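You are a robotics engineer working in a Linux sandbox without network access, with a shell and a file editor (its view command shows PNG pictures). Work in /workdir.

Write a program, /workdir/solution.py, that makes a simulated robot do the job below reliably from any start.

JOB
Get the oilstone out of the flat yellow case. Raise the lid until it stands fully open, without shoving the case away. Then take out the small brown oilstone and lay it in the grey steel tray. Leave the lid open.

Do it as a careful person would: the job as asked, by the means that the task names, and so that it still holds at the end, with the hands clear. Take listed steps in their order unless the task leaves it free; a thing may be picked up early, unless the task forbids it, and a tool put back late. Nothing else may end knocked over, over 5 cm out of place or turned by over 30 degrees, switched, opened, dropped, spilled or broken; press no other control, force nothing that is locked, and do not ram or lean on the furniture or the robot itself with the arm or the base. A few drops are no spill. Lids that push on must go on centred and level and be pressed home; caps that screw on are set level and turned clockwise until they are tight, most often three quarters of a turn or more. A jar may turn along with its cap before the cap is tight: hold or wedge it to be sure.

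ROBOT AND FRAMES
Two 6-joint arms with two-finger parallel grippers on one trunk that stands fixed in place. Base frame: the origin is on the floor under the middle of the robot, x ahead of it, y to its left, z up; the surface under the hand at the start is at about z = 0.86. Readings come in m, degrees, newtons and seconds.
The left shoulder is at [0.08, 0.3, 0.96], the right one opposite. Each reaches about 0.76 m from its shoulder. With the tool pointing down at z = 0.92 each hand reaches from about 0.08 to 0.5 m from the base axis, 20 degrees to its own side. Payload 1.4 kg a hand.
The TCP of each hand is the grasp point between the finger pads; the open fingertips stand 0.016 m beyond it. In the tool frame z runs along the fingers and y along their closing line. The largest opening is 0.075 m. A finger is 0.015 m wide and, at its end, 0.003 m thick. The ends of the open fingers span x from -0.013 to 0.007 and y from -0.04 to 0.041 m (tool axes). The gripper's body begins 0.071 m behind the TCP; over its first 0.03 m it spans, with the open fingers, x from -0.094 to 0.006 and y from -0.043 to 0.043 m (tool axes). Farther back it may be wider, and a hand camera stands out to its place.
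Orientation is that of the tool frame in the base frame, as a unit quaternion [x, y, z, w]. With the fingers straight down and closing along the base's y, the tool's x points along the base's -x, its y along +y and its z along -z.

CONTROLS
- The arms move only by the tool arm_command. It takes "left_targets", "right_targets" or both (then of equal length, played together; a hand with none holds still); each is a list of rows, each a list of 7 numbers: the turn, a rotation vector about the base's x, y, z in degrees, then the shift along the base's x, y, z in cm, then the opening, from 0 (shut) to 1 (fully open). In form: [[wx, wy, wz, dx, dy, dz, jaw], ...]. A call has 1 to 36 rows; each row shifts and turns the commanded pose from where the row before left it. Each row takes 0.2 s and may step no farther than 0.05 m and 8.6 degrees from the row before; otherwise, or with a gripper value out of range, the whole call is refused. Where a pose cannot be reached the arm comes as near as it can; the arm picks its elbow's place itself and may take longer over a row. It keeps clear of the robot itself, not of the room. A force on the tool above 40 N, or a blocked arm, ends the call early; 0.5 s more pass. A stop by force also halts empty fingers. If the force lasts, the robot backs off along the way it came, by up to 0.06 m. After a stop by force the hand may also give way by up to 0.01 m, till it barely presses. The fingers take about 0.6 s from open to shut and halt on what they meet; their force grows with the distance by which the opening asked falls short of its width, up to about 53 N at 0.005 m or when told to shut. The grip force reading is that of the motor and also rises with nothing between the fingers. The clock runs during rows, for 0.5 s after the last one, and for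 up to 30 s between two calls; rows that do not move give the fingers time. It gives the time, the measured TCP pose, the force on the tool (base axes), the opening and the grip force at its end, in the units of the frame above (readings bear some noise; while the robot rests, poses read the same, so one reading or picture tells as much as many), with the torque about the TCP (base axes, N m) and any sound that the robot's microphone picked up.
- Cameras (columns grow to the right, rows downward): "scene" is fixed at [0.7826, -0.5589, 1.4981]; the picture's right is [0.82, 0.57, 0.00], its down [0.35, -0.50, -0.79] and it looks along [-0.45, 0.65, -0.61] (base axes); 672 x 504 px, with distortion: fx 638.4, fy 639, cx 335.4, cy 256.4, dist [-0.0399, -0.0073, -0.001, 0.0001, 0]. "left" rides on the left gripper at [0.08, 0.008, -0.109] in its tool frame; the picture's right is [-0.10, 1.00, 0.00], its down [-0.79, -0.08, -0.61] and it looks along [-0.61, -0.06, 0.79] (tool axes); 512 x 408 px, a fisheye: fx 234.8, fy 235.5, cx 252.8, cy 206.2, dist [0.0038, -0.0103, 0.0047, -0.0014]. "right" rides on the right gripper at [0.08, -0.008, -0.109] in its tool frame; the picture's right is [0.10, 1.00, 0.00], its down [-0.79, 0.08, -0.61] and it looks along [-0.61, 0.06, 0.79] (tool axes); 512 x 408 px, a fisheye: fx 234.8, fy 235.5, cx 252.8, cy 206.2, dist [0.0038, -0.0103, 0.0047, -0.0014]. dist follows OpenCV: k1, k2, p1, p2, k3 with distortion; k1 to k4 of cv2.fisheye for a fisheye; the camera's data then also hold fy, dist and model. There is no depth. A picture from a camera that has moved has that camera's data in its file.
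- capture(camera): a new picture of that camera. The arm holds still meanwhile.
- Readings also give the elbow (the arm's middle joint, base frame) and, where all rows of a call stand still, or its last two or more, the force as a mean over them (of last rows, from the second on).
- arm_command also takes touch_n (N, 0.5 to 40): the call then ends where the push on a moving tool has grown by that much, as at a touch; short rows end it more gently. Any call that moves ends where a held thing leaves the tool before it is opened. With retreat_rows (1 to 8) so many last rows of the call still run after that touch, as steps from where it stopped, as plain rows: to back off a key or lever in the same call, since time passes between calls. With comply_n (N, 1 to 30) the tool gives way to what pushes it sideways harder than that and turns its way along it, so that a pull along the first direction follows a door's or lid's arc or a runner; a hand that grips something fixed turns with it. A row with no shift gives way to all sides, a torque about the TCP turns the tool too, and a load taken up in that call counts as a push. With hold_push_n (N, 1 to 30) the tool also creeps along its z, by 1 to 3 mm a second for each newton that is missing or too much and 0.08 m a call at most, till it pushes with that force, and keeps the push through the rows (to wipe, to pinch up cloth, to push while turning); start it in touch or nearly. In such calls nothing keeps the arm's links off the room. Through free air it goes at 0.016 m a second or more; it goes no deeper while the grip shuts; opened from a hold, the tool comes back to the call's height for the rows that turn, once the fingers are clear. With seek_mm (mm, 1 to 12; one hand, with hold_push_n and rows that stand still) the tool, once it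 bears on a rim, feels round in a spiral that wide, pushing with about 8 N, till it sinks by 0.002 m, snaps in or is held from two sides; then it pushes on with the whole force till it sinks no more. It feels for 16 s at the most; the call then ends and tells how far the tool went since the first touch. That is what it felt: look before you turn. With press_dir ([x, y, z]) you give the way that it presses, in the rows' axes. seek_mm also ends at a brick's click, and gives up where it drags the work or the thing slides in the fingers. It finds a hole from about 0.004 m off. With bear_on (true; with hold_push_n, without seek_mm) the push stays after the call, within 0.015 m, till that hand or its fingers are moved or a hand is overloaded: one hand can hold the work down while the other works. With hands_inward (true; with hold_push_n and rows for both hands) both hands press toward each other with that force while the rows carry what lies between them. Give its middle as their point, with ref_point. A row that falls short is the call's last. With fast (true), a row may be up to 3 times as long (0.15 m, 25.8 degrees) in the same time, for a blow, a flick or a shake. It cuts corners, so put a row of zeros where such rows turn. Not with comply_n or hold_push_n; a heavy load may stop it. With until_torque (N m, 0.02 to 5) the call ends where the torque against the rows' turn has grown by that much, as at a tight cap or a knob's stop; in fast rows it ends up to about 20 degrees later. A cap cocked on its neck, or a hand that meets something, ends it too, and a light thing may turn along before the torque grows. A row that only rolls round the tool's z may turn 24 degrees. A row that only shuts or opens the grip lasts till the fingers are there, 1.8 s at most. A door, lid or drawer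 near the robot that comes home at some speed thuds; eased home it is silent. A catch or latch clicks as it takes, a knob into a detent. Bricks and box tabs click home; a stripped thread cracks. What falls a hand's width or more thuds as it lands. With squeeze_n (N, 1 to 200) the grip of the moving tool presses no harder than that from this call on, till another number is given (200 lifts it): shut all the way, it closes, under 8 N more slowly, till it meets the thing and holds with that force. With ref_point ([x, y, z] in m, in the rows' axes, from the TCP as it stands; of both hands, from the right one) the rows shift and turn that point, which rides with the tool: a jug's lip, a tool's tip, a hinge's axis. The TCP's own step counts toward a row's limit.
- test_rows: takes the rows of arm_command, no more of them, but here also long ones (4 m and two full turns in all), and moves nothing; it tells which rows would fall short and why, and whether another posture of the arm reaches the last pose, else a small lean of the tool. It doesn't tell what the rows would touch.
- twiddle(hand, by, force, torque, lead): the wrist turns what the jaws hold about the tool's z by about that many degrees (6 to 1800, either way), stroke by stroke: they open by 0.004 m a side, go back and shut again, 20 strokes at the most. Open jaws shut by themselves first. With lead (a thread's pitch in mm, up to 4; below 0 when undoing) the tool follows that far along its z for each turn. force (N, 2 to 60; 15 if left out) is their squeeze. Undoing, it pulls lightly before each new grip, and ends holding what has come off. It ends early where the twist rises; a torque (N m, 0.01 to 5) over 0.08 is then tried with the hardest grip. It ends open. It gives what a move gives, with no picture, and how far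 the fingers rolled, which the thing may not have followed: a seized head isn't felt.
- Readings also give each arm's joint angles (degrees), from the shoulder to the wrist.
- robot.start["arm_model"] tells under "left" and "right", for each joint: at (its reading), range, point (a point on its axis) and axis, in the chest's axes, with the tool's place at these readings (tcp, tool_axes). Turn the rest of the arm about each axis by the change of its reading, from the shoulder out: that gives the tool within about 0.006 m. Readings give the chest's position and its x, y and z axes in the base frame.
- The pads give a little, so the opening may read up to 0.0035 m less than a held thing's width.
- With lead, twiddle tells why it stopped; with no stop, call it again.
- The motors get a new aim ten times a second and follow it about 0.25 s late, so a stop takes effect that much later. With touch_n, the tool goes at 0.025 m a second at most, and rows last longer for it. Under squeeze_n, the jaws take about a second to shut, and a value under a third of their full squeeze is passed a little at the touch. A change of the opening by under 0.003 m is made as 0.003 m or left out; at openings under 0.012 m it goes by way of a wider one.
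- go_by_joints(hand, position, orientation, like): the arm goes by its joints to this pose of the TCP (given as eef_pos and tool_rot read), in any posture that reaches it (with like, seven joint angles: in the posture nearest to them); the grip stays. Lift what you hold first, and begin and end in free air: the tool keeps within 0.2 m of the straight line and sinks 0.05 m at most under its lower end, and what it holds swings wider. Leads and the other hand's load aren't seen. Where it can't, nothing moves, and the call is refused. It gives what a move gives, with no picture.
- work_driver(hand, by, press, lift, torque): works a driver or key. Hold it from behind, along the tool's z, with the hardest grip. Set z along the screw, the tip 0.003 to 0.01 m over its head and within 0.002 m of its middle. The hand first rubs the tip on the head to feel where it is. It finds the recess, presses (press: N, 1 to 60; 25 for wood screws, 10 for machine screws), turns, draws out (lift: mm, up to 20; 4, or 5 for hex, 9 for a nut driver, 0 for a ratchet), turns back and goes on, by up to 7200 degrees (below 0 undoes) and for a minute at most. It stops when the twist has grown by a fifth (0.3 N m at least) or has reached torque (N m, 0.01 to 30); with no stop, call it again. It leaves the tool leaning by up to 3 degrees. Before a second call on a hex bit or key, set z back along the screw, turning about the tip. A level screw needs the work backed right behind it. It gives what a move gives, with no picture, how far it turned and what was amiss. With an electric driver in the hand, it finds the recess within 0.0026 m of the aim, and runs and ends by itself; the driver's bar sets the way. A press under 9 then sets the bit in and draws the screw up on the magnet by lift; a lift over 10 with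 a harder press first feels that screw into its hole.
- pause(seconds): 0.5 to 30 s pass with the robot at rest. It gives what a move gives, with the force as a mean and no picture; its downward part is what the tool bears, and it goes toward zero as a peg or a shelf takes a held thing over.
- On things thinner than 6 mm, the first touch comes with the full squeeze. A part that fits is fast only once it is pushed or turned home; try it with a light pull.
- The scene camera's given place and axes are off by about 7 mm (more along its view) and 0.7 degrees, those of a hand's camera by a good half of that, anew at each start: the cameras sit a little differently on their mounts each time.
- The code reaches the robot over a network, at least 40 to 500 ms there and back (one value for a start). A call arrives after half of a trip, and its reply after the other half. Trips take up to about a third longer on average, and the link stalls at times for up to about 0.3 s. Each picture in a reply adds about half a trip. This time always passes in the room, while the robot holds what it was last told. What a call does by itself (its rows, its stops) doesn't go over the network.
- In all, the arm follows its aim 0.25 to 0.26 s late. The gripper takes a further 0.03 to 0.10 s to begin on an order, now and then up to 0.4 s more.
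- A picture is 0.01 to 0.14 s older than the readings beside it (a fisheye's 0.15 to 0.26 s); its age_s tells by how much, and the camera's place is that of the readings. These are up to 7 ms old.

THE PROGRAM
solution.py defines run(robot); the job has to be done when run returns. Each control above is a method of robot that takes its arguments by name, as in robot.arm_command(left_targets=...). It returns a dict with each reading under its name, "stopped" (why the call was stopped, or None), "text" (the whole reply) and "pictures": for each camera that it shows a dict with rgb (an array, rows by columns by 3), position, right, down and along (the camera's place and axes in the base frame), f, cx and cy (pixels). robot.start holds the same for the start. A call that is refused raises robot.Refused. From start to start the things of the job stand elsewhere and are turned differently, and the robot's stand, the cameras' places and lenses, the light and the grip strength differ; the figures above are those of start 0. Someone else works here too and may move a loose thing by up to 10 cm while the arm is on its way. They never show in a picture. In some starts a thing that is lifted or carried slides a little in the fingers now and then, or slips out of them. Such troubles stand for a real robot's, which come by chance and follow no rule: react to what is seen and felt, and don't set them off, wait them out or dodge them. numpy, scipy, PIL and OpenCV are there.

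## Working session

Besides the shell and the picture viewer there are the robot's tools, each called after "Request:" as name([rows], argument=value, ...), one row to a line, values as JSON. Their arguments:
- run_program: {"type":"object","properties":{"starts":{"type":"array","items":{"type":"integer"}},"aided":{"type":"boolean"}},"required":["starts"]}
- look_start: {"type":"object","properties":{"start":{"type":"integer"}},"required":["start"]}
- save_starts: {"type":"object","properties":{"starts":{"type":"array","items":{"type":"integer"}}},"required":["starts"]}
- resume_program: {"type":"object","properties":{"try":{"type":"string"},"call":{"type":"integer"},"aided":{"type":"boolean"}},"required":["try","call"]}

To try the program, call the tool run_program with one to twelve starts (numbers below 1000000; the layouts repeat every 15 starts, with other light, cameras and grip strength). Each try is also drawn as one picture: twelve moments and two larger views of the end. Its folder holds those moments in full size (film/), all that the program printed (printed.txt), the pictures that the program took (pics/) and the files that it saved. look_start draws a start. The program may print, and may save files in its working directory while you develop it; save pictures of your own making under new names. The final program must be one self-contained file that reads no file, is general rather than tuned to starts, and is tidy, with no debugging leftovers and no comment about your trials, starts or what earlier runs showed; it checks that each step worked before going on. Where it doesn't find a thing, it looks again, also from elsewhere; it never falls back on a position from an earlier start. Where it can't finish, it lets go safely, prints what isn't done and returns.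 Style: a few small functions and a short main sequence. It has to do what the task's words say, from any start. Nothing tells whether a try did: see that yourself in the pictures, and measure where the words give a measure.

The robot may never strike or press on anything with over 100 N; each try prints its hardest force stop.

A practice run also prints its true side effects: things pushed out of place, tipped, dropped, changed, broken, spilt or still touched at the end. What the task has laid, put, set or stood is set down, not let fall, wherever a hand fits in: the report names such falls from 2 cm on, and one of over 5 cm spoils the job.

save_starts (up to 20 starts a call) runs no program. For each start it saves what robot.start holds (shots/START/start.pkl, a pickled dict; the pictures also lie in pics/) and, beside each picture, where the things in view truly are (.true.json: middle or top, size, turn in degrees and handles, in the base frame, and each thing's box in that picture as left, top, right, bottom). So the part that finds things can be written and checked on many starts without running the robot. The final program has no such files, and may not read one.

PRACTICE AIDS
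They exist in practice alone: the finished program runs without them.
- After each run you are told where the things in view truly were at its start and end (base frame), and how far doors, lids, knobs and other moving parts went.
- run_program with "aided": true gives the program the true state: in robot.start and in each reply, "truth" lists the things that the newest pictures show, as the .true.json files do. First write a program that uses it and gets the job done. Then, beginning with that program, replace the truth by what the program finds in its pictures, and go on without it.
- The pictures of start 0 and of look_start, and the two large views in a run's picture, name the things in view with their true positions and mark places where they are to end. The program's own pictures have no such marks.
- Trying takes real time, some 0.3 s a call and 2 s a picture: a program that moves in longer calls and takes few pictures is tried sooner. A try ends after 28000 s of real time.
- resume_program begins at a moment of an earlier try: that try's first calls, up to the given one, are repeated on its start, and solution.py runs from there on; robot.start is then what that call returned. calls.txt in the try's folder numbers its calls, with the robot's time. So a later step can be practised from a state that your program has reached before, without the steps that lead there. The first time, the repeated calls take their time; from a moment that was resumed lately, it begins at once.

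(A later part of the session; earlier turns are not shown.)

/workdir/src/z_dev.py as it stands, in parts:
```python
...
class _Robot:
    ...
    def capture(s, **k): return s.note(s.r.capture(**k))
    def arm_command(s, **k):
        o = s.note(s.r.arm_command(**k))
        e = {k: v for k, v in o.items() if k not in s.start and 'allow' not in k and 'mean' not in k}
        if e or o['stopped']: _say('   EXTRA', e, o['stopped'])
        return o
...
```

Request:
run_program(starts=[23,42,19,35], aided=true)

```text
start 23: the program ran to its end; ended at 174 s after 100 calls; force stops 0; side effects: none; picture: runs/014_start23/film.png
truly, at the start (base frame, m): electrode case lid middle [0.519, -0.15, 0.904], turned to -0.0 degrees (shut 0.0, open 110.0); oilstone middle [0.52, -0.15, 0.875], turned -90.0 degrees; arbor tray top [0.539, 0.17, 0.864], turned 159.0 degrees; arbor tray middle [0.539, 0.17, 0.88], turned 159.0 degrees; yellow electrode case middle [0.52, -0.15, 0.878], turned -90.0 degrees; left bench drawer middle [0.58, 0.28, 0.71], slid to 0.0 (shut 0.0, open 0.36); middle bench drawer middle [0.58, -0.2, 0.71], slid to 0.0 (shut 0.0, open 0.36); bright burr middle [0.71, 0.341, 0.866], slid to -0.0 (shut 0.0, open 0.003); nylon blank middle [0.71, -0.38, 0.882], turned -90.0 degrees; steel flat middle [0.71, 0.42, 0.866], turned -90.0 degrees; aluminium blank middle [0.695, -0.46, 0.882], turned -90.0 degrees; dull burr middle [0.77, 0.341, 0.866], slid to 0.0 (shut 0.0, open 0.003); knurled nut middle [0.75, -0.15, 0.898], turned -90.0 degrees; brass blank middle [0.69, -0.55, 0.882], turned -90.0 degrees; brass pip middle [0.69, -0.55, 0.904], slid to 0.0 (shut 0.0, open 0.005); steel flat middle [0.77, 0.42, 0.866], turned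 -90.0 degrees
truly, at the end (base frame, m): electrode case lid middle [0.611, -0.15, 0.954], turned to 110.0 degrees (shut 0.0, open 110.0); oilstone middle [0.54, 0.168, 0.875], turned 158.0 degrees; arbor tray top [0.539, 0.17, 0.864], turned 159.0 degrees; yellow electrode case middle [0.52, -0.15, 0.878], turned -90.0 degrees; arbor tray middle [0.539, 0.17, 0.88], turned 159.0 degrees
truly, parts that move: electrode case lid turns from 0 (shut) to 110 (open) degrees: -0 at the start, -0 to 110 on the way, 110 at the end; left bench drawer slides from 0 (shut) to 360 (open) mm: 0 at the start, 0 to 0 on the way, 0 at the end; middle bench drawer slides from 0 (shut) to 360 (open) mm: 0 at the start, 0 to 0 on the way, 0 at the end; bright burr slides from 0 (shut) to 3 (open) mm: -0 at the start, -0 to -0 on the way, -0 at the end; dull burr slides from 0 (shut) to 3 (open) mm: 0 at the start, 0 to 0 on the way, 0 at the end; brass pip slides from 0 (shut) to 5 (open) mm: 0 at the start, 0 to 0 on the way, 0 at the end; front bush slides from 0 (shut) to 16 (open) mm: 0 at the start, 0 to 0 on the way, 0 at the end; press ram slides from 0 (shut) to 60 (open) mm: 0 at the start, 0 to 0 on the way, 0 at the end
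Done: the lid stands open and the oilstone lies in the tray.

start 42: the program ran to its end; ended at 115 s after 74 calls; force stops 0; side effects: none; picture: runs/014_start42/film.png
truly, at the start (base frame, m): electrode case lid middle [0.519, -0.2, 0.904], turned to -0.0 degrees (shut 0.0, open 110.0); oilstone middle [0.52, -0.2, 0.875], turned -90.0 degrees; arbor tray top [0.531, 0.03, 0.864], turned 69.0 degrees; yellow electrode case middle [0.52, -0.2, 0.878], turned -90.0 degrees; middle bench drawer middle [0.58, -0.25, 0.71], slid to 0.0 (shut 0.0, open 0.36); left bench drawer middle [0.58, 0.23, 0.71], slid to 0.0 (shut 0.0, open 0.36); arbor tray middle [0.531, 0.03, 0.88], turned 69.0 degrees; bright burr middle [0.71, 0.291, 0.866], slid to -0.0 (shut 0.0, open 0.003); steel flat middle [0.71, 0.37, 0.866], turned -90.0 degrees; nylon blank middle [0.71, -0.43, 0.882], turned -90.0 degrees; aluminium blank middle [0.695, -0.51, 0.882], turned -90.0 degrees; knurled nut middle [0.75, -0.2, 0.898], turned -90.0 degrees; dull burr middle [0.77, 0.291, 0.866], slid to 0.0 (shut 0.0, open 0.003); steel flat middle [0.77, 0.37, 0.866], turned -90.0 degrees; fixture plate middle [0.75, -0.16, 0.882], turned -90.0 degrees; knurled nut middle [0.75, -0.12, 0.898], turned -90.0 degrees
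truly, at the end (base frame, m): electrode case lid middle [0.611, -0.2, 0.954], turned to 110.0 degrees (shut 0.0, open 110.0); oilstone middle [0.512, 0.034, 0.875], turned -110.0 degrees; arbor tray top [0.531, 0.03, 0.864], turned 69.0 degrees; yellow electrode case middle [0.52, -0.2, 0.878], turned -90.0 degrees; arbor tray middle [0.531, 0.03, 0.88], turned 69.0 degrees
truly, parts that move: electrode case lid turns from 0 (shut) to 110 (open) degrees: -0 at the start, -0 to 110 on the way, 110 at the end; middle bench drawer slides from 0 (shut) to 360 (open) mm: 0 at the start, 0 to 0 on the way, 0 at the end; left bench drawer slides from 0 (shut) to 360 (open) mm: 0 at the start, 0 to 0 on the way, 0 at the end; bright burr slides from 0 (shut) to 3 (open) mm: -0 at the start, -0 to -0 on the way, -0 at the end; dull burr slides from 0 (shut) to 3 (open) mm: 0 at the start, 0 to 0 on the way, 0 at the end; brass pip slides from 0 (shut) to 5 (open) mm: 0 at the start, 0 to 0 on the way, 0 at the end; front bush slides from 0 (shut) to 16 (open) mm: 0 at the start, 0 to 0 on the way, 0 at the end; press ram slides from 0 (shut) to 60 (open) mm: 0 at the start, 0 to 0 on the way, 0 at the end
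Done: the lid stands open and the oilstone lies in the tray.

start 19: the program ran to its end; ended at 147 s after 96 calls; force stops 0; side effects: none; picture: runs/014_start19/film.png
truly, at the start (base frame, m): electrode case lid middle [0.519, -0.15, 0.904], turned to -0.0 degrees (shut 0.0, open 110.0); oilstone middle [0.52, -0.15, 0.875], turned -90.0 degrees; arbor tray top [0.481, 0.214, 0.864], turned -18.0 degrees; yellow electrode case middle [0.52, -0.15, 0.878], turned -90.0 degrees; arbor tray middle [0.481, 0.214, 0.88], turned -18.0 degrees; middle bench drawer middle [0.58, -0.2, 0.71], slid to 0.0 (shut 0.0, open 0.36); nylon blank middle [0.71, -0.38, 0.882], turned -90.0 degrees; left bench drawer middle [0.58, 0.28, 0.71], slid to 0.0 (shut 0.0, open 0.36); aluminium blank middle [0.695, -0.46, 0.882], turned -90.0 degrees; aluminium pip middle [0.695, -0.46, 0.904], slid to -0.0 (shut 0.0, open 0.005); knurled nut middle [0.75, -0.15, 0.898], turned -90.0 degrees; brass blank middle [0.69, -0.55, 0.882], turned -90.0 degrees; brass pip middle [0.69, -0.55, 0.904], slid to 0.0 (shut 0.0, open 0.005); fixture plate middle [0.75, -0.11, 0.882], turned -90.0 degrees; bright burr middle [0.71, 0.341, 0.866], slid to -0.0 (shut 0.0, open 0.003); knurled nut middle [0.75, -0.07, 0.898], turned -90.0 degrees
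truly, at the end (base frame, m): electrode case lid middle [0.61, -0.15, 0.954], turned to 110.0 degrees (shut 0.0, open 110.0); oilstone middle [0.48, 0.213, 0.875], turned -18.0 degrees; arbor tray top [0.481, 0.214, 0.864], turned -18.0 degrees; arbor tray middle [0.481, 0.214, 0.88], turned -18.0 degrees; yellow electrode case middle [0.519, -0.15, 0.878], turned -90.0 degrees
truly, parts that move: electrode case lid turns from 0 (shut) to 110 (open) degrees: -0 at the start, -0 to 110 on the way, 110 at the end; middle bench drawer slides from 0 (shut) to 360 (open) mm: 0 at the start, 0 to 0 on the way, 0 at the end; left bench drawer slides from 0 (shut) to 360 (open) mm: 0 at the start, 0 to 0 on the way, 0 at the end; aluminium pip slides from 0 (shut) to 5 (open) mm: -0 at the start, -0 to -0 on the way, -0 at the end; brass pip slides from 0 (shut) to 5 (open) mm: 0 at the start, 0 to 0 on the way, 0 at the end; bright burr slides from 0 (shut) to 3 (open) mm: -0 at the start, -0 to -0 on the way, -0 at the end; front bush slides from 0 (shut) to 16 (open) mm: 0 at the start, 0 to 0 on the way, 0 at the end; press ram slides from 0 (shut) to 60 (open) mm: 0 at the start, 0 to 0 on the way, 0 at the end
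Done: the lid stands open and the oilstone lies in the tray.

start 35: the program ran to its end; ended at 233 s after 161 calls; force stops 0; side effects: none; picture: runs/014_start35/film.png
truly, at the start (base frame, m): electrode case lid middle [0.469, -0.15, 0.904], turned to -0.0 degrees (shut 0.0, open 110.0); oilstone middle [0.47, -0.15, 0.875], turned -90.0 degrees; arbor tray top [0.513, 0.06, 0.864], turned -16.0 degrees; yellow electrode case middle [0.47, -0.15, 0.878], turned -90.0 degrees; left bench drawer middle [0.53, 0.28, 0.71], slid to 0.0 (shut 0.0, open 0.36); middle bench drawer middle [0.53, -0.2, 0.71], slid to 0.0 (shut 0.0, open 0.36); bright burr middle [0.66, 0.341, 0.866], slid to -0.0 (shut 0.0, open 0.003); arbor tray middle [0.513, 0.06, 0.88], turned -16.0 degrees; nylon blank middle [0.66, -0.38, 0.882], turned -90.0 degrees; nylon pip middle [0.66, -0.38, 0.904], slid to -0.0 (shut 0.0, open 0.005); steel flat middle [0.66, 0.42, 0.866], turned -90.0 degrees; aluminium blank middle [0.645, -0.46, 0.882], turned -90.0 degrees; aluminium pip middle [0.645, -0.46, 0.904], slid to -0.0 (shut 0.0, open 0.005); dull burr middle [0.72, 0.341, 0.866], slid to 0.0 (shut 0.0, open 0.003); knurled nut middle [0.7, -0.15, 0.898], turned -90.0 degrees; steel flat middle [0.72, 0.42, 0.866], turned -90.0 degrees
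truly, at the end (base frame, m): electrode case lid middle [0.561, -0.15, 0.954], turned to 110.0 degrees (shut 0.0, open 110.0); oilstone middle [0.501, 0.068, 0.876], turned -179.0 degrees; arbor tray top [0.513, 0.06, 0.864], turned -16.0 degrees; yellow electrode case middle [0.47, -0.15, 0.878], turned -90.0 degrees; arbor tray middle [0.513, 0.06, 0.88], turned -16.0 degrees; bright burr middle [0.66, 0.341, 0.866], slid to -0.0 (shut 0.0, open 0.003); nylon blank middle [0.66, -0.38, 0.882], turned -90.0 degrees; left bench drawer middle [0.53, 0.28, 0.71], slid to 0.0 (shut 0.0, open 0.36); aluminium blank middle [0.645, -0.46, 0.882], turned -90.0 degrees; steel flat middle [0.66, 0.42, 0.866], turned -90.0 degrees; middle bench drawer middle [0.53, -0.2, 0.71], slid to 0.0 (shut 0.0, open 0.36)
truly, parts that move: electrode case lid turns from 0 (shut) to 110 (open) degrees: -0 at the start, -0 to 110 on the way, 110 at the end; left bench drawer slides from 0 (shut) to 360 (open) mm: 0 at the start, 0 to 0 on the way, 0 at the end; middle bench drawer slides from 0 (shut) to 360 (open) mm: 0 at the start, 0 to 0 on the way, 0 at the end; bright burr slides from 0 (shut) to 3 (open) mm: -0 at the start, -0 to -0 on the way, -0 at the end; nylon pip slides from 0 (shut) to 5 (open) mm: -0 at the start, -0 to -0 on the way, -0 at the end; aluminium pip slides from 0 (shut) to 5 (open) mm: -0 at the start, -0 to -0 on the way, -0 at the end; dull burr slides from 0 (shut) to 3 (open) mm: 0 at the start, 0 to 0 on the way, 0 at the end; brass pip slides from 0 (shut) to 5 (open) mm: 0 at the start, 0 to 0 on the way, 0 at the end
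Setback: the stone is not between the fingers.
Setback: the stone is not between the fingers.
Setback: the stone is not between the fingers.
Setback: the stone is not between the fingers.
Setback: the stone is not between the fingers.
Setback: the stone is not between the fingers.
Done: the lid stands open and the oilstone lies in the tray.
```

```bash
cd /workdir && python summ.py '014*'; grep mount runs/014_start35/log.txt | grep right | tr '\n' ' '; echo; awk -F'[][]' '$2>=40 && $2<=84' runs/014_start35/log.txt | sed 's/slack [0-9.]* //; s/case([^)]*) stone/stone/' | grep -v "see.*tray\|see.* case\|mount" | cut -c1-150
```

```text
014_start19 lid |pick l41 [76]off9 rel(r4 a3) || lag lid 15 case 0/1 [108, 109] t0.71#22 c0.60#8 s0.69#11
014_start23 lid |pick r36 [51]off2 rel(r0 a2) |pick l30 [81]off2 rel(r4 a0) || lag lid 15 case 0/0 [109, 108] t0.70#16 c0.62#8 s0.53#19
014_start35 lid |pick r41 [49]off0 ![50] not between the fingers |pick r41 [61]off1 ![62] not between the fingers |pick r36 [75]off1 ![76] not between the fingers |pick l41 [96]off11 ![97] not between the fingers |pick r36 [109]off1 ![111] not between the fingers |pick r0 [123]off4 ![124] not between the fingers |pick r41 [137]off1 slid14 rel(r4 a92) || lag lid 12 case 0/0 [109, 108] t0.68#76 c0.60#8 s0.51#72
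014_start42 lid |pick r36 [53]off1 rel(r4 a1) || lag lid 14 case 0/0 [109, 110] t0.73#19 c0.61#8 s0.70#12
[7] mount right [ 5.  -5.   5.2] [13] mount right [ 5.  -5.   5.2] [15] mount right [ 5.  -5.   5.2] [17] mount right [ 5.  -4.6  4.8] [37] mount right [ 5.  -4.9  4.8] [39] mount right [ 5.  -4.6  4.8] [52] mount right [ 5.  -4.5  4. ] [65] mount right [ 5.  -4.5  4. ] [78] mount right [ 5.  -4.5  4. ] [101] mount right [ 5.  -4.5  4. ] [113] mount right [ 5.  -4.5  4. ] [126] mount right [ 5.  -4.5  4. ] [160] mount right [ 5.  -4.5  4. ] 
[40]    r 13 pose [ 0.474 -0.154  0.102] [-18.  37.  62.] lag [-1. -0. -0.] open 0.0479 stone(0.470 -0.150 -90 a0 r0.004)
[41] see#15  stone(0.470 -0.147 89 a0 r0.004) true stone(0.470 -0.150 -90 a0 r0.004) err [ 0.6 -0.8 -1.2] [0.85, 0.85, 0.85, 0.55, 0.49]
[42]    r 2 pose [ 0.47  -0.152  0.076] [-18.  38.  63.] lag [0. 1. 4.] open 0.0479 stone(0.470 -0.150 -90 a0 r0.004)
[43] see#18  stone(0.469 -0.145 89 a0 r0.004) true stone(0.470 -0.150 -90 a0 r0.004) err [ 0.2 -0.5 -1. ] [0.85, 0.85, 0.85, 0.85, 0.45]
[44]    r 2 pose [ 0.47  -0.151  0.07 ] [-18.  38.  63.] lag [2. 0. 6.] open 0.0479 stone(0.470 -0.150 -90 a0 r0.004)
[45]    r 1 pose [ 0.469 -0.15   0.067] [-18.  38.  63.] lag [1. 1. 5.] open 0.0479 stone(0.470 -0.150 -90 a0 r0.004)
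[46]    r 4 pose [ 0.469 -0.151  0.048] [-18.  38.  63.] lag [2. 1. 6.] open 0.0479 stone(0.470 -0.150 -90 a0 r0.004)
[47]    r 1 pose [ 0.468 -0.151  0.045] [-18.  38.  62.] lag [1. 0. 6.] open 0.0479 stone(0.470 -0.150 -90 a0 r0.004)
[48]    r 3 pose [ 0.469 -0.15   0.029] [-18.  38.  62.] lag [2. 1. 6.] open 0.0479 stone(0.470 -0.150 -90 a0 r0.004)
[49]    r 2 pose [ 0.47  -0.15   0.028] [-19.  38.  62.] lag [2. 1. 5.] open 0.0245 stone(0.471 -0.150 -90 a0 r0.004)
[50]    EXTRA {'stopped in row 8 (right hand)': 'the held thing left the tool; the commanded pose is now the measured one'} stopped in row 8 (right ha
[50]    r 8 pose [ 0.467 -0.152  0.106] [-17.  38.  62.] lag [0. 0. 0.] open 0.0000 stone(0.462 -0.150 -89 a0 r0.004)
[50] !! Setback pick_up the stone is not between the fingers
[51]    r 13 pose [ 0.422 -0.163  0.138] [-25.   0.   0.] lag [ 0. -0. -2.] open 0.0750 stone(0.462 -0.150 -89 a0 r0.004)
[52] see#21  stone(0.466 -0.147 89 a0 r0.004) true stone(0.462 -0.150 -89 a0 r0.004) err [-1.4 -1.  -0.8] [0.72, 0.72, 0.72, 0.29, 0.23]
[52] >> choose_grip
[52] >> pick_up right 41
[53]    r 13 pose [ 0.464 -0.152  0.104] [-18.  37.  63.] lag [-2.  1.  2.] open 0.0479 stone(0.462 -0.150 -89 a0 r0.004)
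[54] see#24  stone(0.462 -0.148 90 a0 r0.004) true stone(0.462 -0.150 -89 a0 r0.004) err [ 0.4 -0.7 -0.9] [0.85, 0.85, 0.85, 0.46, 0.4]
[55]    r 2 pose [ 0.462 -0.152  0.077] [-17.  38.  64.] lag [0. 1. 5.] open 0.0479 stone(0.462 -0.150 -89 a0 r0.004)
[56] see#27  stone(0.463 -0.147 90 a0 r0.004) true stone(0.462 -0.150 -89 a0 r0.004) err [ 0.2 -0.8 -1. ] [0.84, 0.84, 0.84, 0.73, 0.4]
[57]    r 2 pose [ 0.463 -0.152  0.069] [-17.  38.  64.] lag [1. 2. 6.] open 0.0479 stone(0.462 -0.150 -89 a0 r0.004)
[58]    r 4 pose [ 0.462 -0.153  0.047] [-17.  38.  64.] lag [0. 1. 6.] open 0.0479 stone(0.462 -0.150 -89 a0 r0.004)
[59]    r 4 pose [ 0.464 -0.153  0.03 ] [-17.  38.  64.] lag [1. 2. 7.] open 0.0479 stone(0.462 -0.150 -89 a0 r0.004)
[60]    r 1 pose [ 0.462 -0.153  0.027] [-17.  38.  64.] lag [1. 2. 5.] open 0.0479 stone(0.462 -0.150 -89 a0 r0.004)
[61]    r 2 pose [ 0.461 -0.153  0.025] [-17.  38.  64.] lag [-0.  1.  4.] open 0.0245 stone(0.462 -0.150 -89 a0 r0.004)
[62]    EXTRA {'stopped in row 7 (right hand)': 'the held thing left the tool; the commanded pose is now the measured one'} stopped in row 7 (right ha
[62]    r 8 pose [ 0.461 -0.154  0.094] [-15.  38.  64.] lag [0. 0. 0.] open 0.0000 stone(0.453 -0.150 -90 a0 r0.004)
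[62] !! Setback pick_up the stone is not between the fingers
[63]    r 2 pose [ 0.46  -0.153  0.114] [-15.  38.  64.] lag [-1.  1. -1.] open 0.0000 stone(0.453 -0.150 -90 a0 r0.004)
[64]    r 13 pose [ 0.416 -0.165  0.137] [-24.   0.   0.] lag [-0. -1. -3.] open 0.0748 stone(0.453 -0.150 -90 a0 r0.004)
[65] see#30  stone(0.456 -0.145 86 a0 r0.004) true stone(0.453 -0.150 -90 a0 r0.004) err [-0.6 -1.  -1.1] [0.72, 0.72, 0.72, 0.31, 0.23]
[65] >> choose_grip
[65] >> pick_up right 36
[66]    r 12 pose [ 0.453 -0.152  0.104] [-14.  33.  59.] lag [-2. -0.  2.] open 0.0478 stone(0.453 -0.150 -90 a0 r0.004)
[67] see#33  stone(0.453 -0.147 88 a0 r0.004) true stone(0.453 -0.150 -90 a0 r0.004) err [ 0.6 -0.6 -0.9] [0.84, 0.84, 0.84, 0.43, 0.35]
[68]    r 2 pose [ 0.453 -0.152  0.077] [-13.  34.  62.] lag [0. 0. 5.] open 0.0478 stone(0.453 -0.150 -90 a0 r0.004)
[69] see#36  stone(0.453 -0.147 88 a0 r0.004) true stone(0.453 -0.150 -90 a0 r0.004) err [ 0.4 -0.5 -0.8] [0.84, 0.84, 0.84, 0.47, 0.31]
[70]    r 2 pose [ 0.453 -0.153  0.068] [-12.  34.  63.] lag [ 0. -0.  5.] open 0.0478 stone(0.453 -0.150 -90 a0 r0.004)
[71]    r 4 pose [ 0.455 -0.152  0.047] [-13.  34.  62.] lag [2. 0. 6.] open 0.0478 stone(0.453 -0.150 -90 a0 r0.004)
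[72]    r 1 pose [ 0.453 -0.153  0.044] [-12.  34.  62.] lag [1. 0. 3.] open 0.0478 stone(0.453 -0.150 -90 a0 r0.004)
[73]    r 3 pose [ 0.453 -0.153  0.031] [-12.  34.  63.] lag [1. 0. 6.] open 0.0478 stone(0.453 -0.150 -90 a0 r0.004)
[74]    r 1 pose [ 0.453 -0.153  0.028] [-12.  34.  62.] lag [ 1. -0.  5.] open 0.0478 stone(0.453 -0.150 -90 a0 r0.004)
[75]    r 2 pose [ 0.453 -0.152  0.027] [-12.  34.  62.] lag [0. 1. 5.] open 0.0245 stone(0.453 -0.150 -91 a3 r0.004)
[76]    EXTRA {'stopped in row 8 (right hand)': 'the held thing left the tool; the commanded pose is now the measured one'} stopped in row 8 (right ha
[76]    r 8 pose [ 0.451 -0.154  0.105] [-11.  34.  62.] lag [0. 0. 0.] open 0.0000 stone(0.446 -0.150 -95 a0 r0.004)
[76] !! Setback pick_up the stone is not between the fingers
[77]    r 13 pose [ 0.408 -0.166  0.138] [-25.   0.   0.] lag [ 1. -1. -2.] open 0.0750 stone(0.446 -0.150 -95 a0 r0.004)
[78] see#39  stone(0.448 -0.147 82 a0 r0.004) true stone(0.446 -0.150 -95 a0 r0.004) err [-1.3 -0.9 -0.4] [0.67, 0.67, 0.67, 0.49, 0.49]
[78] >> choose_grip
[79]    r 8 pose [ 0.302 -0.3    0.22 ] [-35.   8.  12.] lag [ 2. -0. -0.] open 0.0750 stone(0.446 -0.150 -95 a0 r0.004)
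[79] >> pick_up left 41
[80]    l 20 pose [ 0.453 -0.14   0.11 ] [-35. -30. -42.] lag [4. 2. 8.] open 0.0479 stone(0.446 -0.150 -95 a0 r0.004)
[81] see#42  stone(0.458 -0.162 86 a0 r0.004) true stone(0.446 -0.150 -95 a0 r0.004) err [-13.4   3.    3.1] [0.81, 0.81, 0.81, 0.81, 0.47]
[82]    l 1 pose [ 0.466 -0.154  0.108] [-37. -26. -40.] lag [8. 2. 6.] open 0.0479 stone(0.446 -0.150 -95 a0 r0.004)
[83] see#45  stone(0.458 -0.162 86 a0 r0.004) true stone(0.446 -0.150 -95 a0 r0.004) err [-12.1   3.2   2.7] [0.81, 0.81, 0.81, 0.58, 0.5]
[84]    l 2 pose [ 0.462 -0.157  0.074] [-34. -26. -39.] lag [ 4. -1.  2.] open 0.0479 stone(0.446 -0.150 -95 a0 r0.004)
```

```bash
cd /workdir && awk -F'[][]' '$2>=94' runs/014_start35/log.txt | sed 's/slack [0-9.]* //; s/case([^)]*) stone/stone/' | grep -B1 -A2 "open 0.02" | grep -v "see.*tray\|see.* case\|mount\|EXTRA\|^--" | cut -c1-130; echo; grep "open 0.02" runs/013_start35/log.txt | sed 's/slack [0-9.]* //; s/case([^)]*) stone/stone/' | head -4; for d in runs/0*_start*; do n=$(grep -c "left the tool" $d/log.txt 2>/dev/null); [ "${n:-0}" -gt 0 ] && echo -n "$(basename $d):$n "; done; sed -n 48,52p runs/014_start35/calls.txt | cut -c1-260
cat > solution.py <<'E'
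import numpy as np
def run(robot):
    def rep(r):
        t=[t for t in r['truth'] if t['name']=='oilstone']
        print(r['clock'],np.round(r['right_eef_pos'],4),r['right_opening'],r['right_gripper_force'],[(np.round(x['centre'],4).tolist(),x['tilt']) for x in t],r['stopped'])
    rep(robot.start)
    for i in range(9):
        r=robot.arm_command(right_targets=[[0,0,0,0,0,1.2,0]]);rep(r)
        if i in(0,2,5): robot.capture(camera='right')
E
```

```text
[95]    l 1 pose [ 0.458 -0.158  0.028] [-33. -26. -39.] lag [-1. -2. -6.] open 0.0479 stone(0.448 -0.150 -95 a0 r0.004)
[96]    l 2 pose [ 0.457 -0.158  0.027] [-33. -26. -39.] lag [-2. -2. -7.] open 0.0247 stone(0.458 -0.151 -95 a1 r0.004)
[97]    l 8 pose [ 0.464 -0.156  0.087] [-35. -26. -40.] lag [0. 0. 0.] open 0.0000 stone(0.462 -0.151 -96 a0 r0.004)
[108]    r 4 pose [ 0.462 -0.154  0.029] [-20.  32.  57.] lag [4. 1. 5.] open 0.0479 stone(0.462 -0.151 -96 a0 r0.004)
[109]    r 2 pose [ 0.462 -0.155  0.026] [-19.  31.  57.] lag [3. 1. 2.] open 0.0245 stone(0.462 -0.151 -96 a0 r0.004)
[110]    r 8 pose [ 0.457 -0.155  0.102] [-17.  32.  57.] lag [ -2.   0. -13.] open 0.0245 stone(0.458 -0.152 -96 a2 r0.077)
[110] >> set_down right
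[122]    r 1 pose [ 0.452 -0.098  0.045] [-24.  11.  24.] lag [1. 0. 5.] open 0.0474 stone(0.451 -0.096 -125 a77 r0.004)
[123]    r 2 pose [ 0.452 -0.098  0.045] [-24.  11.  24.] lag [1. 0. 4.] open 0.0216 stone(0.453 -0.099 -126 a91 r0.004)
[124]    r 7 pose [ 0.451 -0.1    0.104] [-22.  11.  24.] lag [0. 0. 0.] open 0.0000 stone(0.473 -0.118 -149 a90 r0.004)
[136]    r 1 pose [ 0.483 -0.11   0.027] [-41.   4.   5.] lag [2. 1. 5.] open 0.0478 stone(0.473 -0.118 -149 a90 r0.004)
[137]    r 2 pose [ 0.483 -0.11   0.027] [-41.   4.   5.] lag [2. 1. 5.] open 0.0214 stone(0.473 -0.117 -148 a90 r0.004)
[138]    r 8 pose [ 0.476 -0.114  0.1  ] [-38.   4.   4.] lag [ -5.  -3. -15.] open 0.0214 stone(0.466 -0.121 -148 a90 r0.074)
[138] >> set_down right
[139]    r 10 pose [0.512 0.062 0.129] [-37. -26. -35.] lag [-2. -3. -3.] open 0.0214 stone(0.503 0.061 177 a88 r0.092)
[141]    r 8 pose [0.511 0.068 0.082] [-33. -25. -34.] lag [-1. -2. -3.] open 0.0214 stone(0.501 0.065 179 a91 r0.049)
[142]    r 1 pose [0.508 0.067 0.067] [-32. -26. -34.] lag [ -2.  -4. -15.] open 0.0214 stone(0.498 0.063 180 a93 r0.034)
[143]    r 2 pose [0.51  0.07  0.089] [-34. -25. -34.] lag [-1. -2.  1.] open 0.0214 stone(0.500 0.067 179 a91 r0.055)
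[144]    r 2 pose [0.509 0.068 0.074] [-32. -26. -34.] lag [-1. -3. -7.] open 0.0214 stone(0.498 0.065 180 a93 r0.042)
[145]    r 6 pose [0.507 0.068 0.035] [-31. -26. -34.] lag [ -3.  -3. -11.] open 0.0214 stone(0.497 0.064 180 a93 r0.004)
[146]    r 1 pose [0.507 0.068 0.035] [-31. -26. -34.] lag [ -4.  -3. -10.] open 0.0214 stone(0.497 0.064 180 a93 r0.004)
[147]    r 1 pose [0.507 0.068 0.035] [-31. -26. -34.] lag [ -5.  -4. -10.] open 0.0214 stone(0.497 0.064 180 a93 r0.004)
[148]    r 1 pose [0.508 0.068 0.036] [-31. -26. -34.] lag [-5. -4. -9.] open 0.0214 stone(0.497 0.064 180 a93 r0.005)
[148] >> let_go right
[149]    r 3 pose [0.511 0.07  0.035] [-32. -26. -34.] lag [-2. -2. -2.] open 0.0214 stone(0.501 0.068 180 a92 r0.004)
[150]    r 3 pose [0.511 0.071 0.035] [-33. -26. -34.] lag [-2. -1.  6.] open 0.0214 stone(0.501 0.068 180 a92 r0.004)
[151]    r 3 pose [0.511 0.071 0.034] [-33. -25. -33.] lag [-2. -1. 12.] open 0.0214 stone(0.501 0.068 -180 a92 r0.004)
[152]    r 3 pose [0.51  0.07  0.034] [-33. -25. -33.] lag [-3. -2.  0.] open 0.0214 stone(0.500 0.067 -180 a92 r0.004)
[153]    r 2 pose [0.511 0.07  0.034] [-32. -26. -33.] lag [-3. -2.  0.] open 0.0485 stone(0.501 0.068 -179 a90 r0.004)
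[154]    r 7 pose [0.514 0.071 0.105] [-37. -25. -33.] lag [  0.  -1. -10.] open 0.0485 stone(0.501 0.068 -179 a90 r0.004)

[49]    r 2 pose [ 0.473 -0.154  0.029] [-18.  38.  63.] lag [0. 0. 7.] open 0.0241 stone(0.474 -0.150 -91 a0 r0.004)
[50]    r 8 pose [ 0.471 -0.154  0.103] [-16.  38.  63.] lag [ -2.  -1. -12.] open 0.0240 stone(0.471 -0.151 -90 a2 r0.076)
[51]    r 20 pose [0.513 0.068 0.129] [-38. -24. -37.] lag [-4. -1. -3.] open 0.0240 stone(0.518 0.067 177 a5 r0.097)
[53]    r 8 pose [0.508 0.063 0.077] [-33. -25. -33.] lag [-3. -1. -8.] open 0.0240 stone(0.512 0.059 179 a2 r0.047)
006_start0:2 007_start12:3 009_start10:1 009_start2:1 009_start8:1 010_start29:1 011_start0:1 011_start6:2 014_start35:6 48 65.7 s arm_command
49 66.9 s arm_command
50 69.6 s arm_command
51 72.8 s arm_command
52 72.8 s capture
```

Request:
resume_program(try="014_start35", call=49, aided=true)

```text
start 35: the program ran to its end; ended at 75 s after 12 calls; force stops 0; side effects: oilstone was let fall 5 cm into its place; picture: runs/015_start35/film.png
truly, at the start (base frame, m): electrode case lid middle [0.469, -0.15, 0.904], turned to -0.0 degrees (shut 0.0, open 110.0); oilstone middle [0.47, -0.15, 0.875], turned -90.0 degrees; arbor tray top [0.513, 0.06, 0.864], turned -16.0 degrees; yellow electrode case middle [0.47, -0.15, 0.878], turned -90.0 degrees; left bench drawer middle [0.53, 0.28, 0.71], slid to 0.0 (shut 0.0, open 0.36); middle bench drawer middle [0.53, -0.2, 0.71], slid to 0.0 (shut 0.0, open 0.36); bright burr middle [0.66, 0.341, 0.866], slid to -0.0 (shut 0.0, open 0.003); arbor tray middle [0.513, 0.06, 0.88], turned -16.0 degrees; nylon blank middle [0.66, -0.38, 0.882], turned -90.0 degrees; nylon pip middle [0.66, -0.38,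 0.904], slid to -0.0 (shut 0.0, open 0.005); steel flat middle [0.66, 0.42, 0.866], turned -90.0 degrees; aluminium blank middle [0.645, -0.46, 0.882], turned -90.0 degrees; aluminium pip middle [0.645, -0.46, 0.904], slid to -0.0 (shut 0.0, open 0.005); dull burr middle [0.72, 0.341, 0.866], slid to 0.0 (shut 0.0, open 0.003); knurled nut middle [0.7, -0.15, 0.898], turned -90.0 degrees; steel flat middle [0.72, 0.42, 0.866], turned -90.0 degrees
truly, at the end (base frame, m): electrode case lid middle [0.561, -0.15, 0.954], turned to 110.0 degrees (shut 0.0, open 110.0); oilstone middle [0.465, -0.15, 0.875], turned -94.0 degrees; arbor tray top [0.513, 0.06, 0.864], turned -16.0 degrees; yellow electrode case middle [0.47, -0.15, 0.878], turned -90.0 degrees; arbor tray middle [0.513, 0.06, 0.88], turned -16.0 degrees; knurled nut middle [0.7, -0.15, 0.898], turned -90.0 degrees; knurled nut middle [0.7, -0.07, 0.898], turned -90.0 degrees; fixture plate middle [0.7, -0.11, 0.882], turned -90.0 degrees; middle bench drawer middle [0.53, -0.2, 0.71], slid to 0.0 (shut 0.0, open 0.36); steel link middle [0.68, 0.034, 0.871], turned -90.0 degrees; front bush middle [0.68, 0.05, 0.886], slid to 0.0 (shut 0.0, open 0.016); nylon pip middle [0.66, -0.38, 0.904], slid to -0.0 (shut 0.0, open 0.005); nylon blank middle [0.66, -0.38, 0.882], turned -90.0 degrees; collet nut middle [0.78, -0.28, 0.942], turned -90.0 degrees; collet chuck middle [0.78, -0.28, 0.902], turned -90.0 degrees; aluminium blank middle [0.645, -0.46, 0.882], turned -90.0 degrees
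truly, parts that move: electrode case lid turns from 0 (shut) to 110 (open) degrees: -0 at the start, -0 to 110 on the way, 110 at the end; left bench drawer slides from 0 (shut) to 360 (open) mm: 0 at the start, 0 to 0 on the way, 0 at the end; middle bench drawer slides from 0 (shut) to 360 (open) mm: 0 at the start, 0 to 0 on the way, 0 at the end; bright burr slides from 0 (shut) to 3 (open) mm: -0 at the start, -0 to -0 on the way, -0 at the end; nylon pip slides from 0 (shut) to 5 (open) mm: -0 at the start, -0 to -0 on the way, -0 at the end; aluminium pip slides from 0 (shut) to 5 (open) mm: -0 at the start, -0 to -0 on the way, -0 at the end; dull burr slides from 0 (shut) to 3 (open) mm: 0 at the start, 0 to 0 on the way, 0 at the end; brass pip slides from 0 (shut) to 5 (open) mm: 0 at the start, 0 to 0 on the way, 0 at the end
66.9 [ 0.47   -0.1498  0.8882] 0.0245 55.1 [([0.471, -0.15, 0.875], 0)] None
67.6 [ 0.4653 -0.1511  0.8891] 0.0245 55.2 [([0.466, -0.151, 0.875], 1)] None
68.5 [ 0.4633 -0.1515  0.896 ] 0.0245 54.4 [([0.464, -0.151, 0.882], 2)] None
69.2 [ 0.4638 -0.1514  0.9061] 0.0245 54.9 [([0.464, -0.151, 0.892], 2)] None
70.3 [ 0.4646 -0.1516  0.9185] 0.0245 55.0 [([0.465, -0.151, 0.905], 2)] None
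71.1 [ 0.4643 -0.1514  0.9303] 0.0245 55.1 [([0.465, -0.151, 0.916], 2)] None
72.6 [ 0.4666 -0.1515  0.943 ] 0.0 40.5 [([0.465, -0.15, 0.875], 0)] stopped in row 1 (right hand): the held thing left the tool; the commanded pose is now the measured one
73.5 [ 0.4656 -0.1515  0.9522] 0.0 40.7 [([0.465, -0.15, 0.875], 0)] None
74.2 [ 0.4652 -0.1515  0.9632] 0.0 41.0 [([0.465, -0.15, 0.875], 0)] None
75.0 [ 0.4666 -0.1514  0.9781] 0.0 40.8 [([0.465, -0.15, 0.875], 0)] None
```

```bash
cd /workdir && f(){ grep mount runs/$1/log.txt | grep left | tr '\n' ' '; echo; awk -F'[][]' -v a=$2 -v b=$3 '$2>=a && $2<=b' runs/$1/log.txt | sed 's/case([^)]*) stone/stone/' | grep -v "see.*tray\|see.* case\|mount" | cut -c1-150; }; f 014_start19 40 77; f 014_start35 84 96
```

```text
[6] mount left [-4.   0.5 -2. ] [9] mount left [-3.9  0.3 -1.5] [12] mount left [-3.9  0.3 -1.5] [92] mount left [-3.9  0.3 -1.5] 
[40] see#11  stone(0.491 -0.130 92 a0 r0.004) true stone(0.488 -0.131 -89 a0 r0.004) err [ 0.1 -2.7  2.4] [0.69, 0.14, 0.1, 0.18]
[40] >> choose_grip
[41]    r 10 pose [ 0.302 -0.3    0.222] [-35.   9.  12.] lag [2. 0. 2.] slack 23.2 open 0.0750 stone(0.488 -0.131 -89 a0 r0.004)
[41] >> pick_up left 41
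[42]    l 20 pose [ 0.49 -0.12  0.1 ] [-37. -24. -37.] lag [-0.  3. -2.] slack 2.5 open 0.0480 stone(0.488 -0.131 -89 a0 r0.004)
[43] see#13  stone(0.487 -0.150 90 a0 r0.004) true stone(0.488 -0.131 -89 a0 r0.004) err [-12.1   1.7   3. ] [0.72, 0.72, 0.73, 0.24, 0.22]
[44]    l 1 pose [ 0.486 -0.142  0.092] [-38. -23. -39.] lag [ -1.   1. -10.] slack 3.7 open 0.0480 stone(0.488 -0.131 -89 a0 r0.004)
[45] see#15  stone(0.487 -0.146 90 a0 r0.004) true stone(0.488 -0.131 -89 a0 r0.004) err [-12.3   2.3   2.9] [0.77, 0.77, 0.71, 0.77, 0.36]
[46]    l 2 pose [ 0.486 -0.14   0.073] [-36. -22. -40.] lag [-1.  0.  1.] slack 5.7 open 0.0480 stone(0.488 -0.131 -89 a0 r0.004)
[47] see#17  stone(0.487 -0.150 90 a0 r0.004) true stone(0.488 -0.131 -89 a0 r0.004) err [-9.7  1.9  2.7] [0.75, 0.75, 0.74, 0.43, 0.35]
[48]    l 2 pose [ 0.493 -0.145  0.072] [-37. -22. -40.] lag [-1. -1.  6.] slack 2.0 open 0.0480 stone(0.488 -0.131 -89 a0 r0.004)
[49]    l 1 pose [ 0.494 -0.145  0.069] [-37. -22. -40.] lag [-2. -2.  7.] slack 2.6 open 0.0480 stone(0.488 -0.131 -89 a0 r0.004)
[50]    l 1 pose [ 0.493 -0.144  0.064] [-36. -22. -40.] lag [-3. -1.  3.] slack 2.9 open 0.0480 stone(0.488 -0.131 -89 a0 r0.004)
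[51]    l 1 pose [ 0.494 -0.144  0.066] [-37. -22. -40.] lag [-2. -1.  3.] slack 2.1 open 0.0480 stone(0.488 -0.131 -89 a0 r0.004)
[52]    l 4 pose [ 0.496 -0.144  0.039] [-36. -22. -40.] lag [-1. -1. -4.] slack 5.8 open 0.0480 stone(0.488 -0.131 -89 a0 r0.004)
[53]    l 1 pose [ 0.496 -0.144  0.04 ] [-36. -22. -40.] lag [-0. -1. -8.] slack 5.4 open 0.0480 stone(0.488 -0.131 -89 a0 r0.004)
[54]    l 1 pose [ 0.494 -0.143  0.043] [-36. -22. -40.] lag [-1.  0. -8.] slack 5.0 open 0.0480 stone(0.488 -0.131 -89 a0 r0.004)
[55]    l 1 pose [ 0.494 -0.143  0.045] [-36. -22. -40.] lag [-2.  0. -8.] slack 4.5 open 0.0480 stone(0.488 -0.131 -89 a0 r0.004)
[56]    l 3 pose [ 0.497 -0.146  0.037] [-37. -22. -40.] lag [ 1. -2.  0.] slack 7.0 open 0.0478 stone(0.489 -0.131 -89 a0 r0.004)
[57]    l 2 pose [ 0.498 -0.147  0.036] [-38. -22. -40.] lag [ 3. -4.  6.] slack 9.4 open 0.0478 stone(0.490 -0.131 -88 a0 r0.004)
[58]    l 1 pose [ 0.497 -0.147  0.036] [-39. -22. -40.] lag [ 5. -6. 12.] slack 11.7 open 0.0478 stone(0.491 -0.131 -87 a0 r0.004)
[59]    l 1 pose [ 0.498 -0.147  0.036] [-39. -22. -40.] lag [ 7. -8. 17.] slack 14.0 open 0.0478 stone(0.492 -0.131 -87 a0 r0.004)
[60]    l 7 pose [ 0.494 -0.143  0.075] [-37. -22. -40.] lag [-1.  1. -7.] slack 3.4 open 0.0480 stone(0.491 -0.131 -87 a0 r0.004)
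[61]    l 1 pose [ 0.488 -0.142  0.094] [-38. -22. -40.] lag [ 2.  2. -8.] slack 2.0 open 0.0480 stone(0.491 -0.131 -87 a0 r0.004)
[62] see#19  stone(0.490 -0.148 92 a0 r0.004) true stone(0.491 -0.131 -87 a0 r0.004) err [-12.7   2.2   3. ] [0.75, 0.75, 0.75, 0.71, 0.41]
[63]    l 2 pose [ 0.489 -0.141  0.067] [-36. -21. -38.] lag [-1.  1. -5.] slack 4.9 open 0.0480 stone(0.491 -0.131 -87 a0 r0.004)
[64] see#21  stone(0.489 -0.152 93 a0 r0.004) true stone(0.491 -0.131 -87 a0 r0.004) err [-11.    1.6   2.8] [0.73, 0.73, 0.73, 0.22, 0.24]
[65]    l 2 pose [ 0.495 -0.146  0.078] [-38. -21. -38.] lag [-0.  1.  6.] slack 2.8 open 0.0480 stone(0.491 -0.131 -87 a0 r0.004)
[66]    l 2 pose [ 0.496 -0.146  0.07 ] [-38. -21. -38.] lag [0. 1. 5.] slack 1.9 open 0.0480 stone(0.491 -0.131 -87 a0 r0.004)
[67]    l 1 pose [ 0.496 -0.146  0.069] [-37. -21. -38.] lag [0. 1. 6.] slack 2.3 open 0.0480 stone(0.491 -0.131 -87 a0 r0.004)
[68]    l 4 pose [ 0.496 -0.147  0.035] [-36. -21. -37.] lag [ 1.  0. -7.] slack 6.6 open 0.0480 stone(0.491 -0.131 -87 a0 r0.004)
[69]    l 2 pose [ 0.495 -0.145  0.04 ] [-36. -21. -37.] lag [ 0.  1. -9.] slack 5.4 open 0.0480 stone(0.491 -0.131 -87 a0 r0.004)
[70]    l 1 pose [ 0.496 -0.146  0.051] [-37. -21. -37.] lag [ 0.  1. -1.] slack 4.5 open 0.0480 stone(0.491 -0.131 -87 a0 r0.004)
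[71]    l 1 pose [ 0.496 -0.147  0.051] [-37. -21. -37.] lag [1. 0. 3.] slack 5.3 open 0.0480 stone(0.491 -0.131 -87 a0 r0.004)
[72]    l 4 pose [ 0.498 -0.149  0.032] [-38. -21. -37.] lag [ 3. -2.  6.] slack 9.4 open 0.0478 stone(0.492 -0.131 -86 a0 r0.004)
[73]    l 1 pose [ 0.498 -0.149  0.032] [-39. -21. -37.] lag [ 5. -4.  9.] slack 11.5 open 0.0478 stone(0.492 -0.131 -86 a0 r0.004)
[74]    l 1 pose [ 0.498 -0.149  0.032] [-40. -21. -37.] lag [ 7. -5. 12.] slack 13.2 open 0.0478 stone(0.493 -0.131 -86 a0 r0.004)
[75]    l 1 pose [ 0.498 -0.149  0.033] [-40. -21. -37.] lag [ 8. -7. 16.] slack 14.9 open 0.0478 stone(0.493 -0.131 -85 a0 r0.004)
[76]    l 2 pose [ 0.495 -0.148  0.028] [-40. -21. -37.] lag [ 5. -6. 12.] slack 14.9 open 0.0246 stone(0.499 -0.130 -86 a11 r0.004)
[77]    l 9 pose [ 0.488 -0.14   0.102] [-38. -21. -38.] lag [ -1.   2. -13.] slack 1.5 open 0.0246 stone(0.489 -0.121 -85 a10 r0.073)
[77] >> set_down left
[6] mount left [ 5.  0. -1.] [9] mount left [ 5.  0. -1.] [12] mount left [ 5.  0. -1.] [157] mount left [ 5.  0. -1.] 
[84]    l 2 pose [ 0.462 -0.157  0.074] [-34. -26. -39.] lag [ 4. -1.  2.] slack 3.8 open 0.0479 stone(0.446 -0.150 -95 a0 r0.004)
[85] see#48  stone(0.454 -0.164 86 a0 r0.004) true stone(0.446 -0.150 -95 a0 r0.004) err [-12.1   3.2   2.6] [0.84, 0.84, 0.84, 0.67, 0.53]
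[86]    l 2 pose [ 0.46  -0.158  0.063] [-33. -26. -39.] lag [ 4. -1. -3.] slack 5.8 open 0.0479 stone(0.446 -0.150 -95 a0 r0.004)
[87]    l 1 pose [ 0.459 -0.157  0.063] [-33. -26. -39.] lag [ 4.  0. -6.] slack 5.2 open 0.0479 stone(0.446 -0.150 -95 a0 r0.004)
[88]    l 1 pose [ 0.462 -0.156  0.073] [-34. -26. -39.] lag [7. 1. 2.] slack 4.4 open 0.0479 stone(0.446 -0.150 -95 a0 r0.004)
[89]    l 1 pose [ 0.458 -0.159  0.064] [-33. -26. -39.] lag [ 4. -0. -3.] slack 5.5 open 0.0479 stone(0.446 -0.150 -95 a0 r0.004)
[90]    l 3 pose [ 0.456 -0.161  0.042] [-33. -26. -39.] lag [ 1. -3. -8.] slack 9.0 open 0.0479 stone(0.446 -0.150 -95 a0 r0.004)
[91]    l 1 pose [ 0.46  -0.156  0.042] [-33. -26. -39.] lag [  3.  -1. -10.] slack 8.2 open 0.0479 stone(0.446 -0.150 -95 a0 r0.004)
[92]    l 1 pose [ 0.46  -0.158  0.047] [-33. -26. -39.] lag [ 3. -1. -7.] slack 7.6 open 0.0479 stone(0.446 -0.150 -95 a0 r0.004)
[93]    l 3 pose [ 0.457 -0.159  0.03 ] [-33. -26. -39.] lag [ 1. -2. -7.] slack 11.3 open 0.0479 stone(0.447 -0.150 -95 a0 r0.004)
[94]    l 1 pose [ 0.457 -0.159  0.028] [-33. -26. -39.] lag [-0. -2. -7.] slack 11.3 open 0.0479 stone(0.447 -0.150 -95 a0 r0.004)
[95]    l 1 pose [ 0.458 -0.158  0.028] [-33. -26. -39.] lag [-1. -2. -6.] slack 11.0 open 0.0479 stone(0.448 -0.150 -95 a0 r0.004)
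[96]    l 2 pose [ 0.457 -0.158  0.027] [-33. -26. -39.] lag [-2. -2. -7.] slack 11.0 open 0.0247 stone(0.458 -0.151 -95 a1 r0.004)
```

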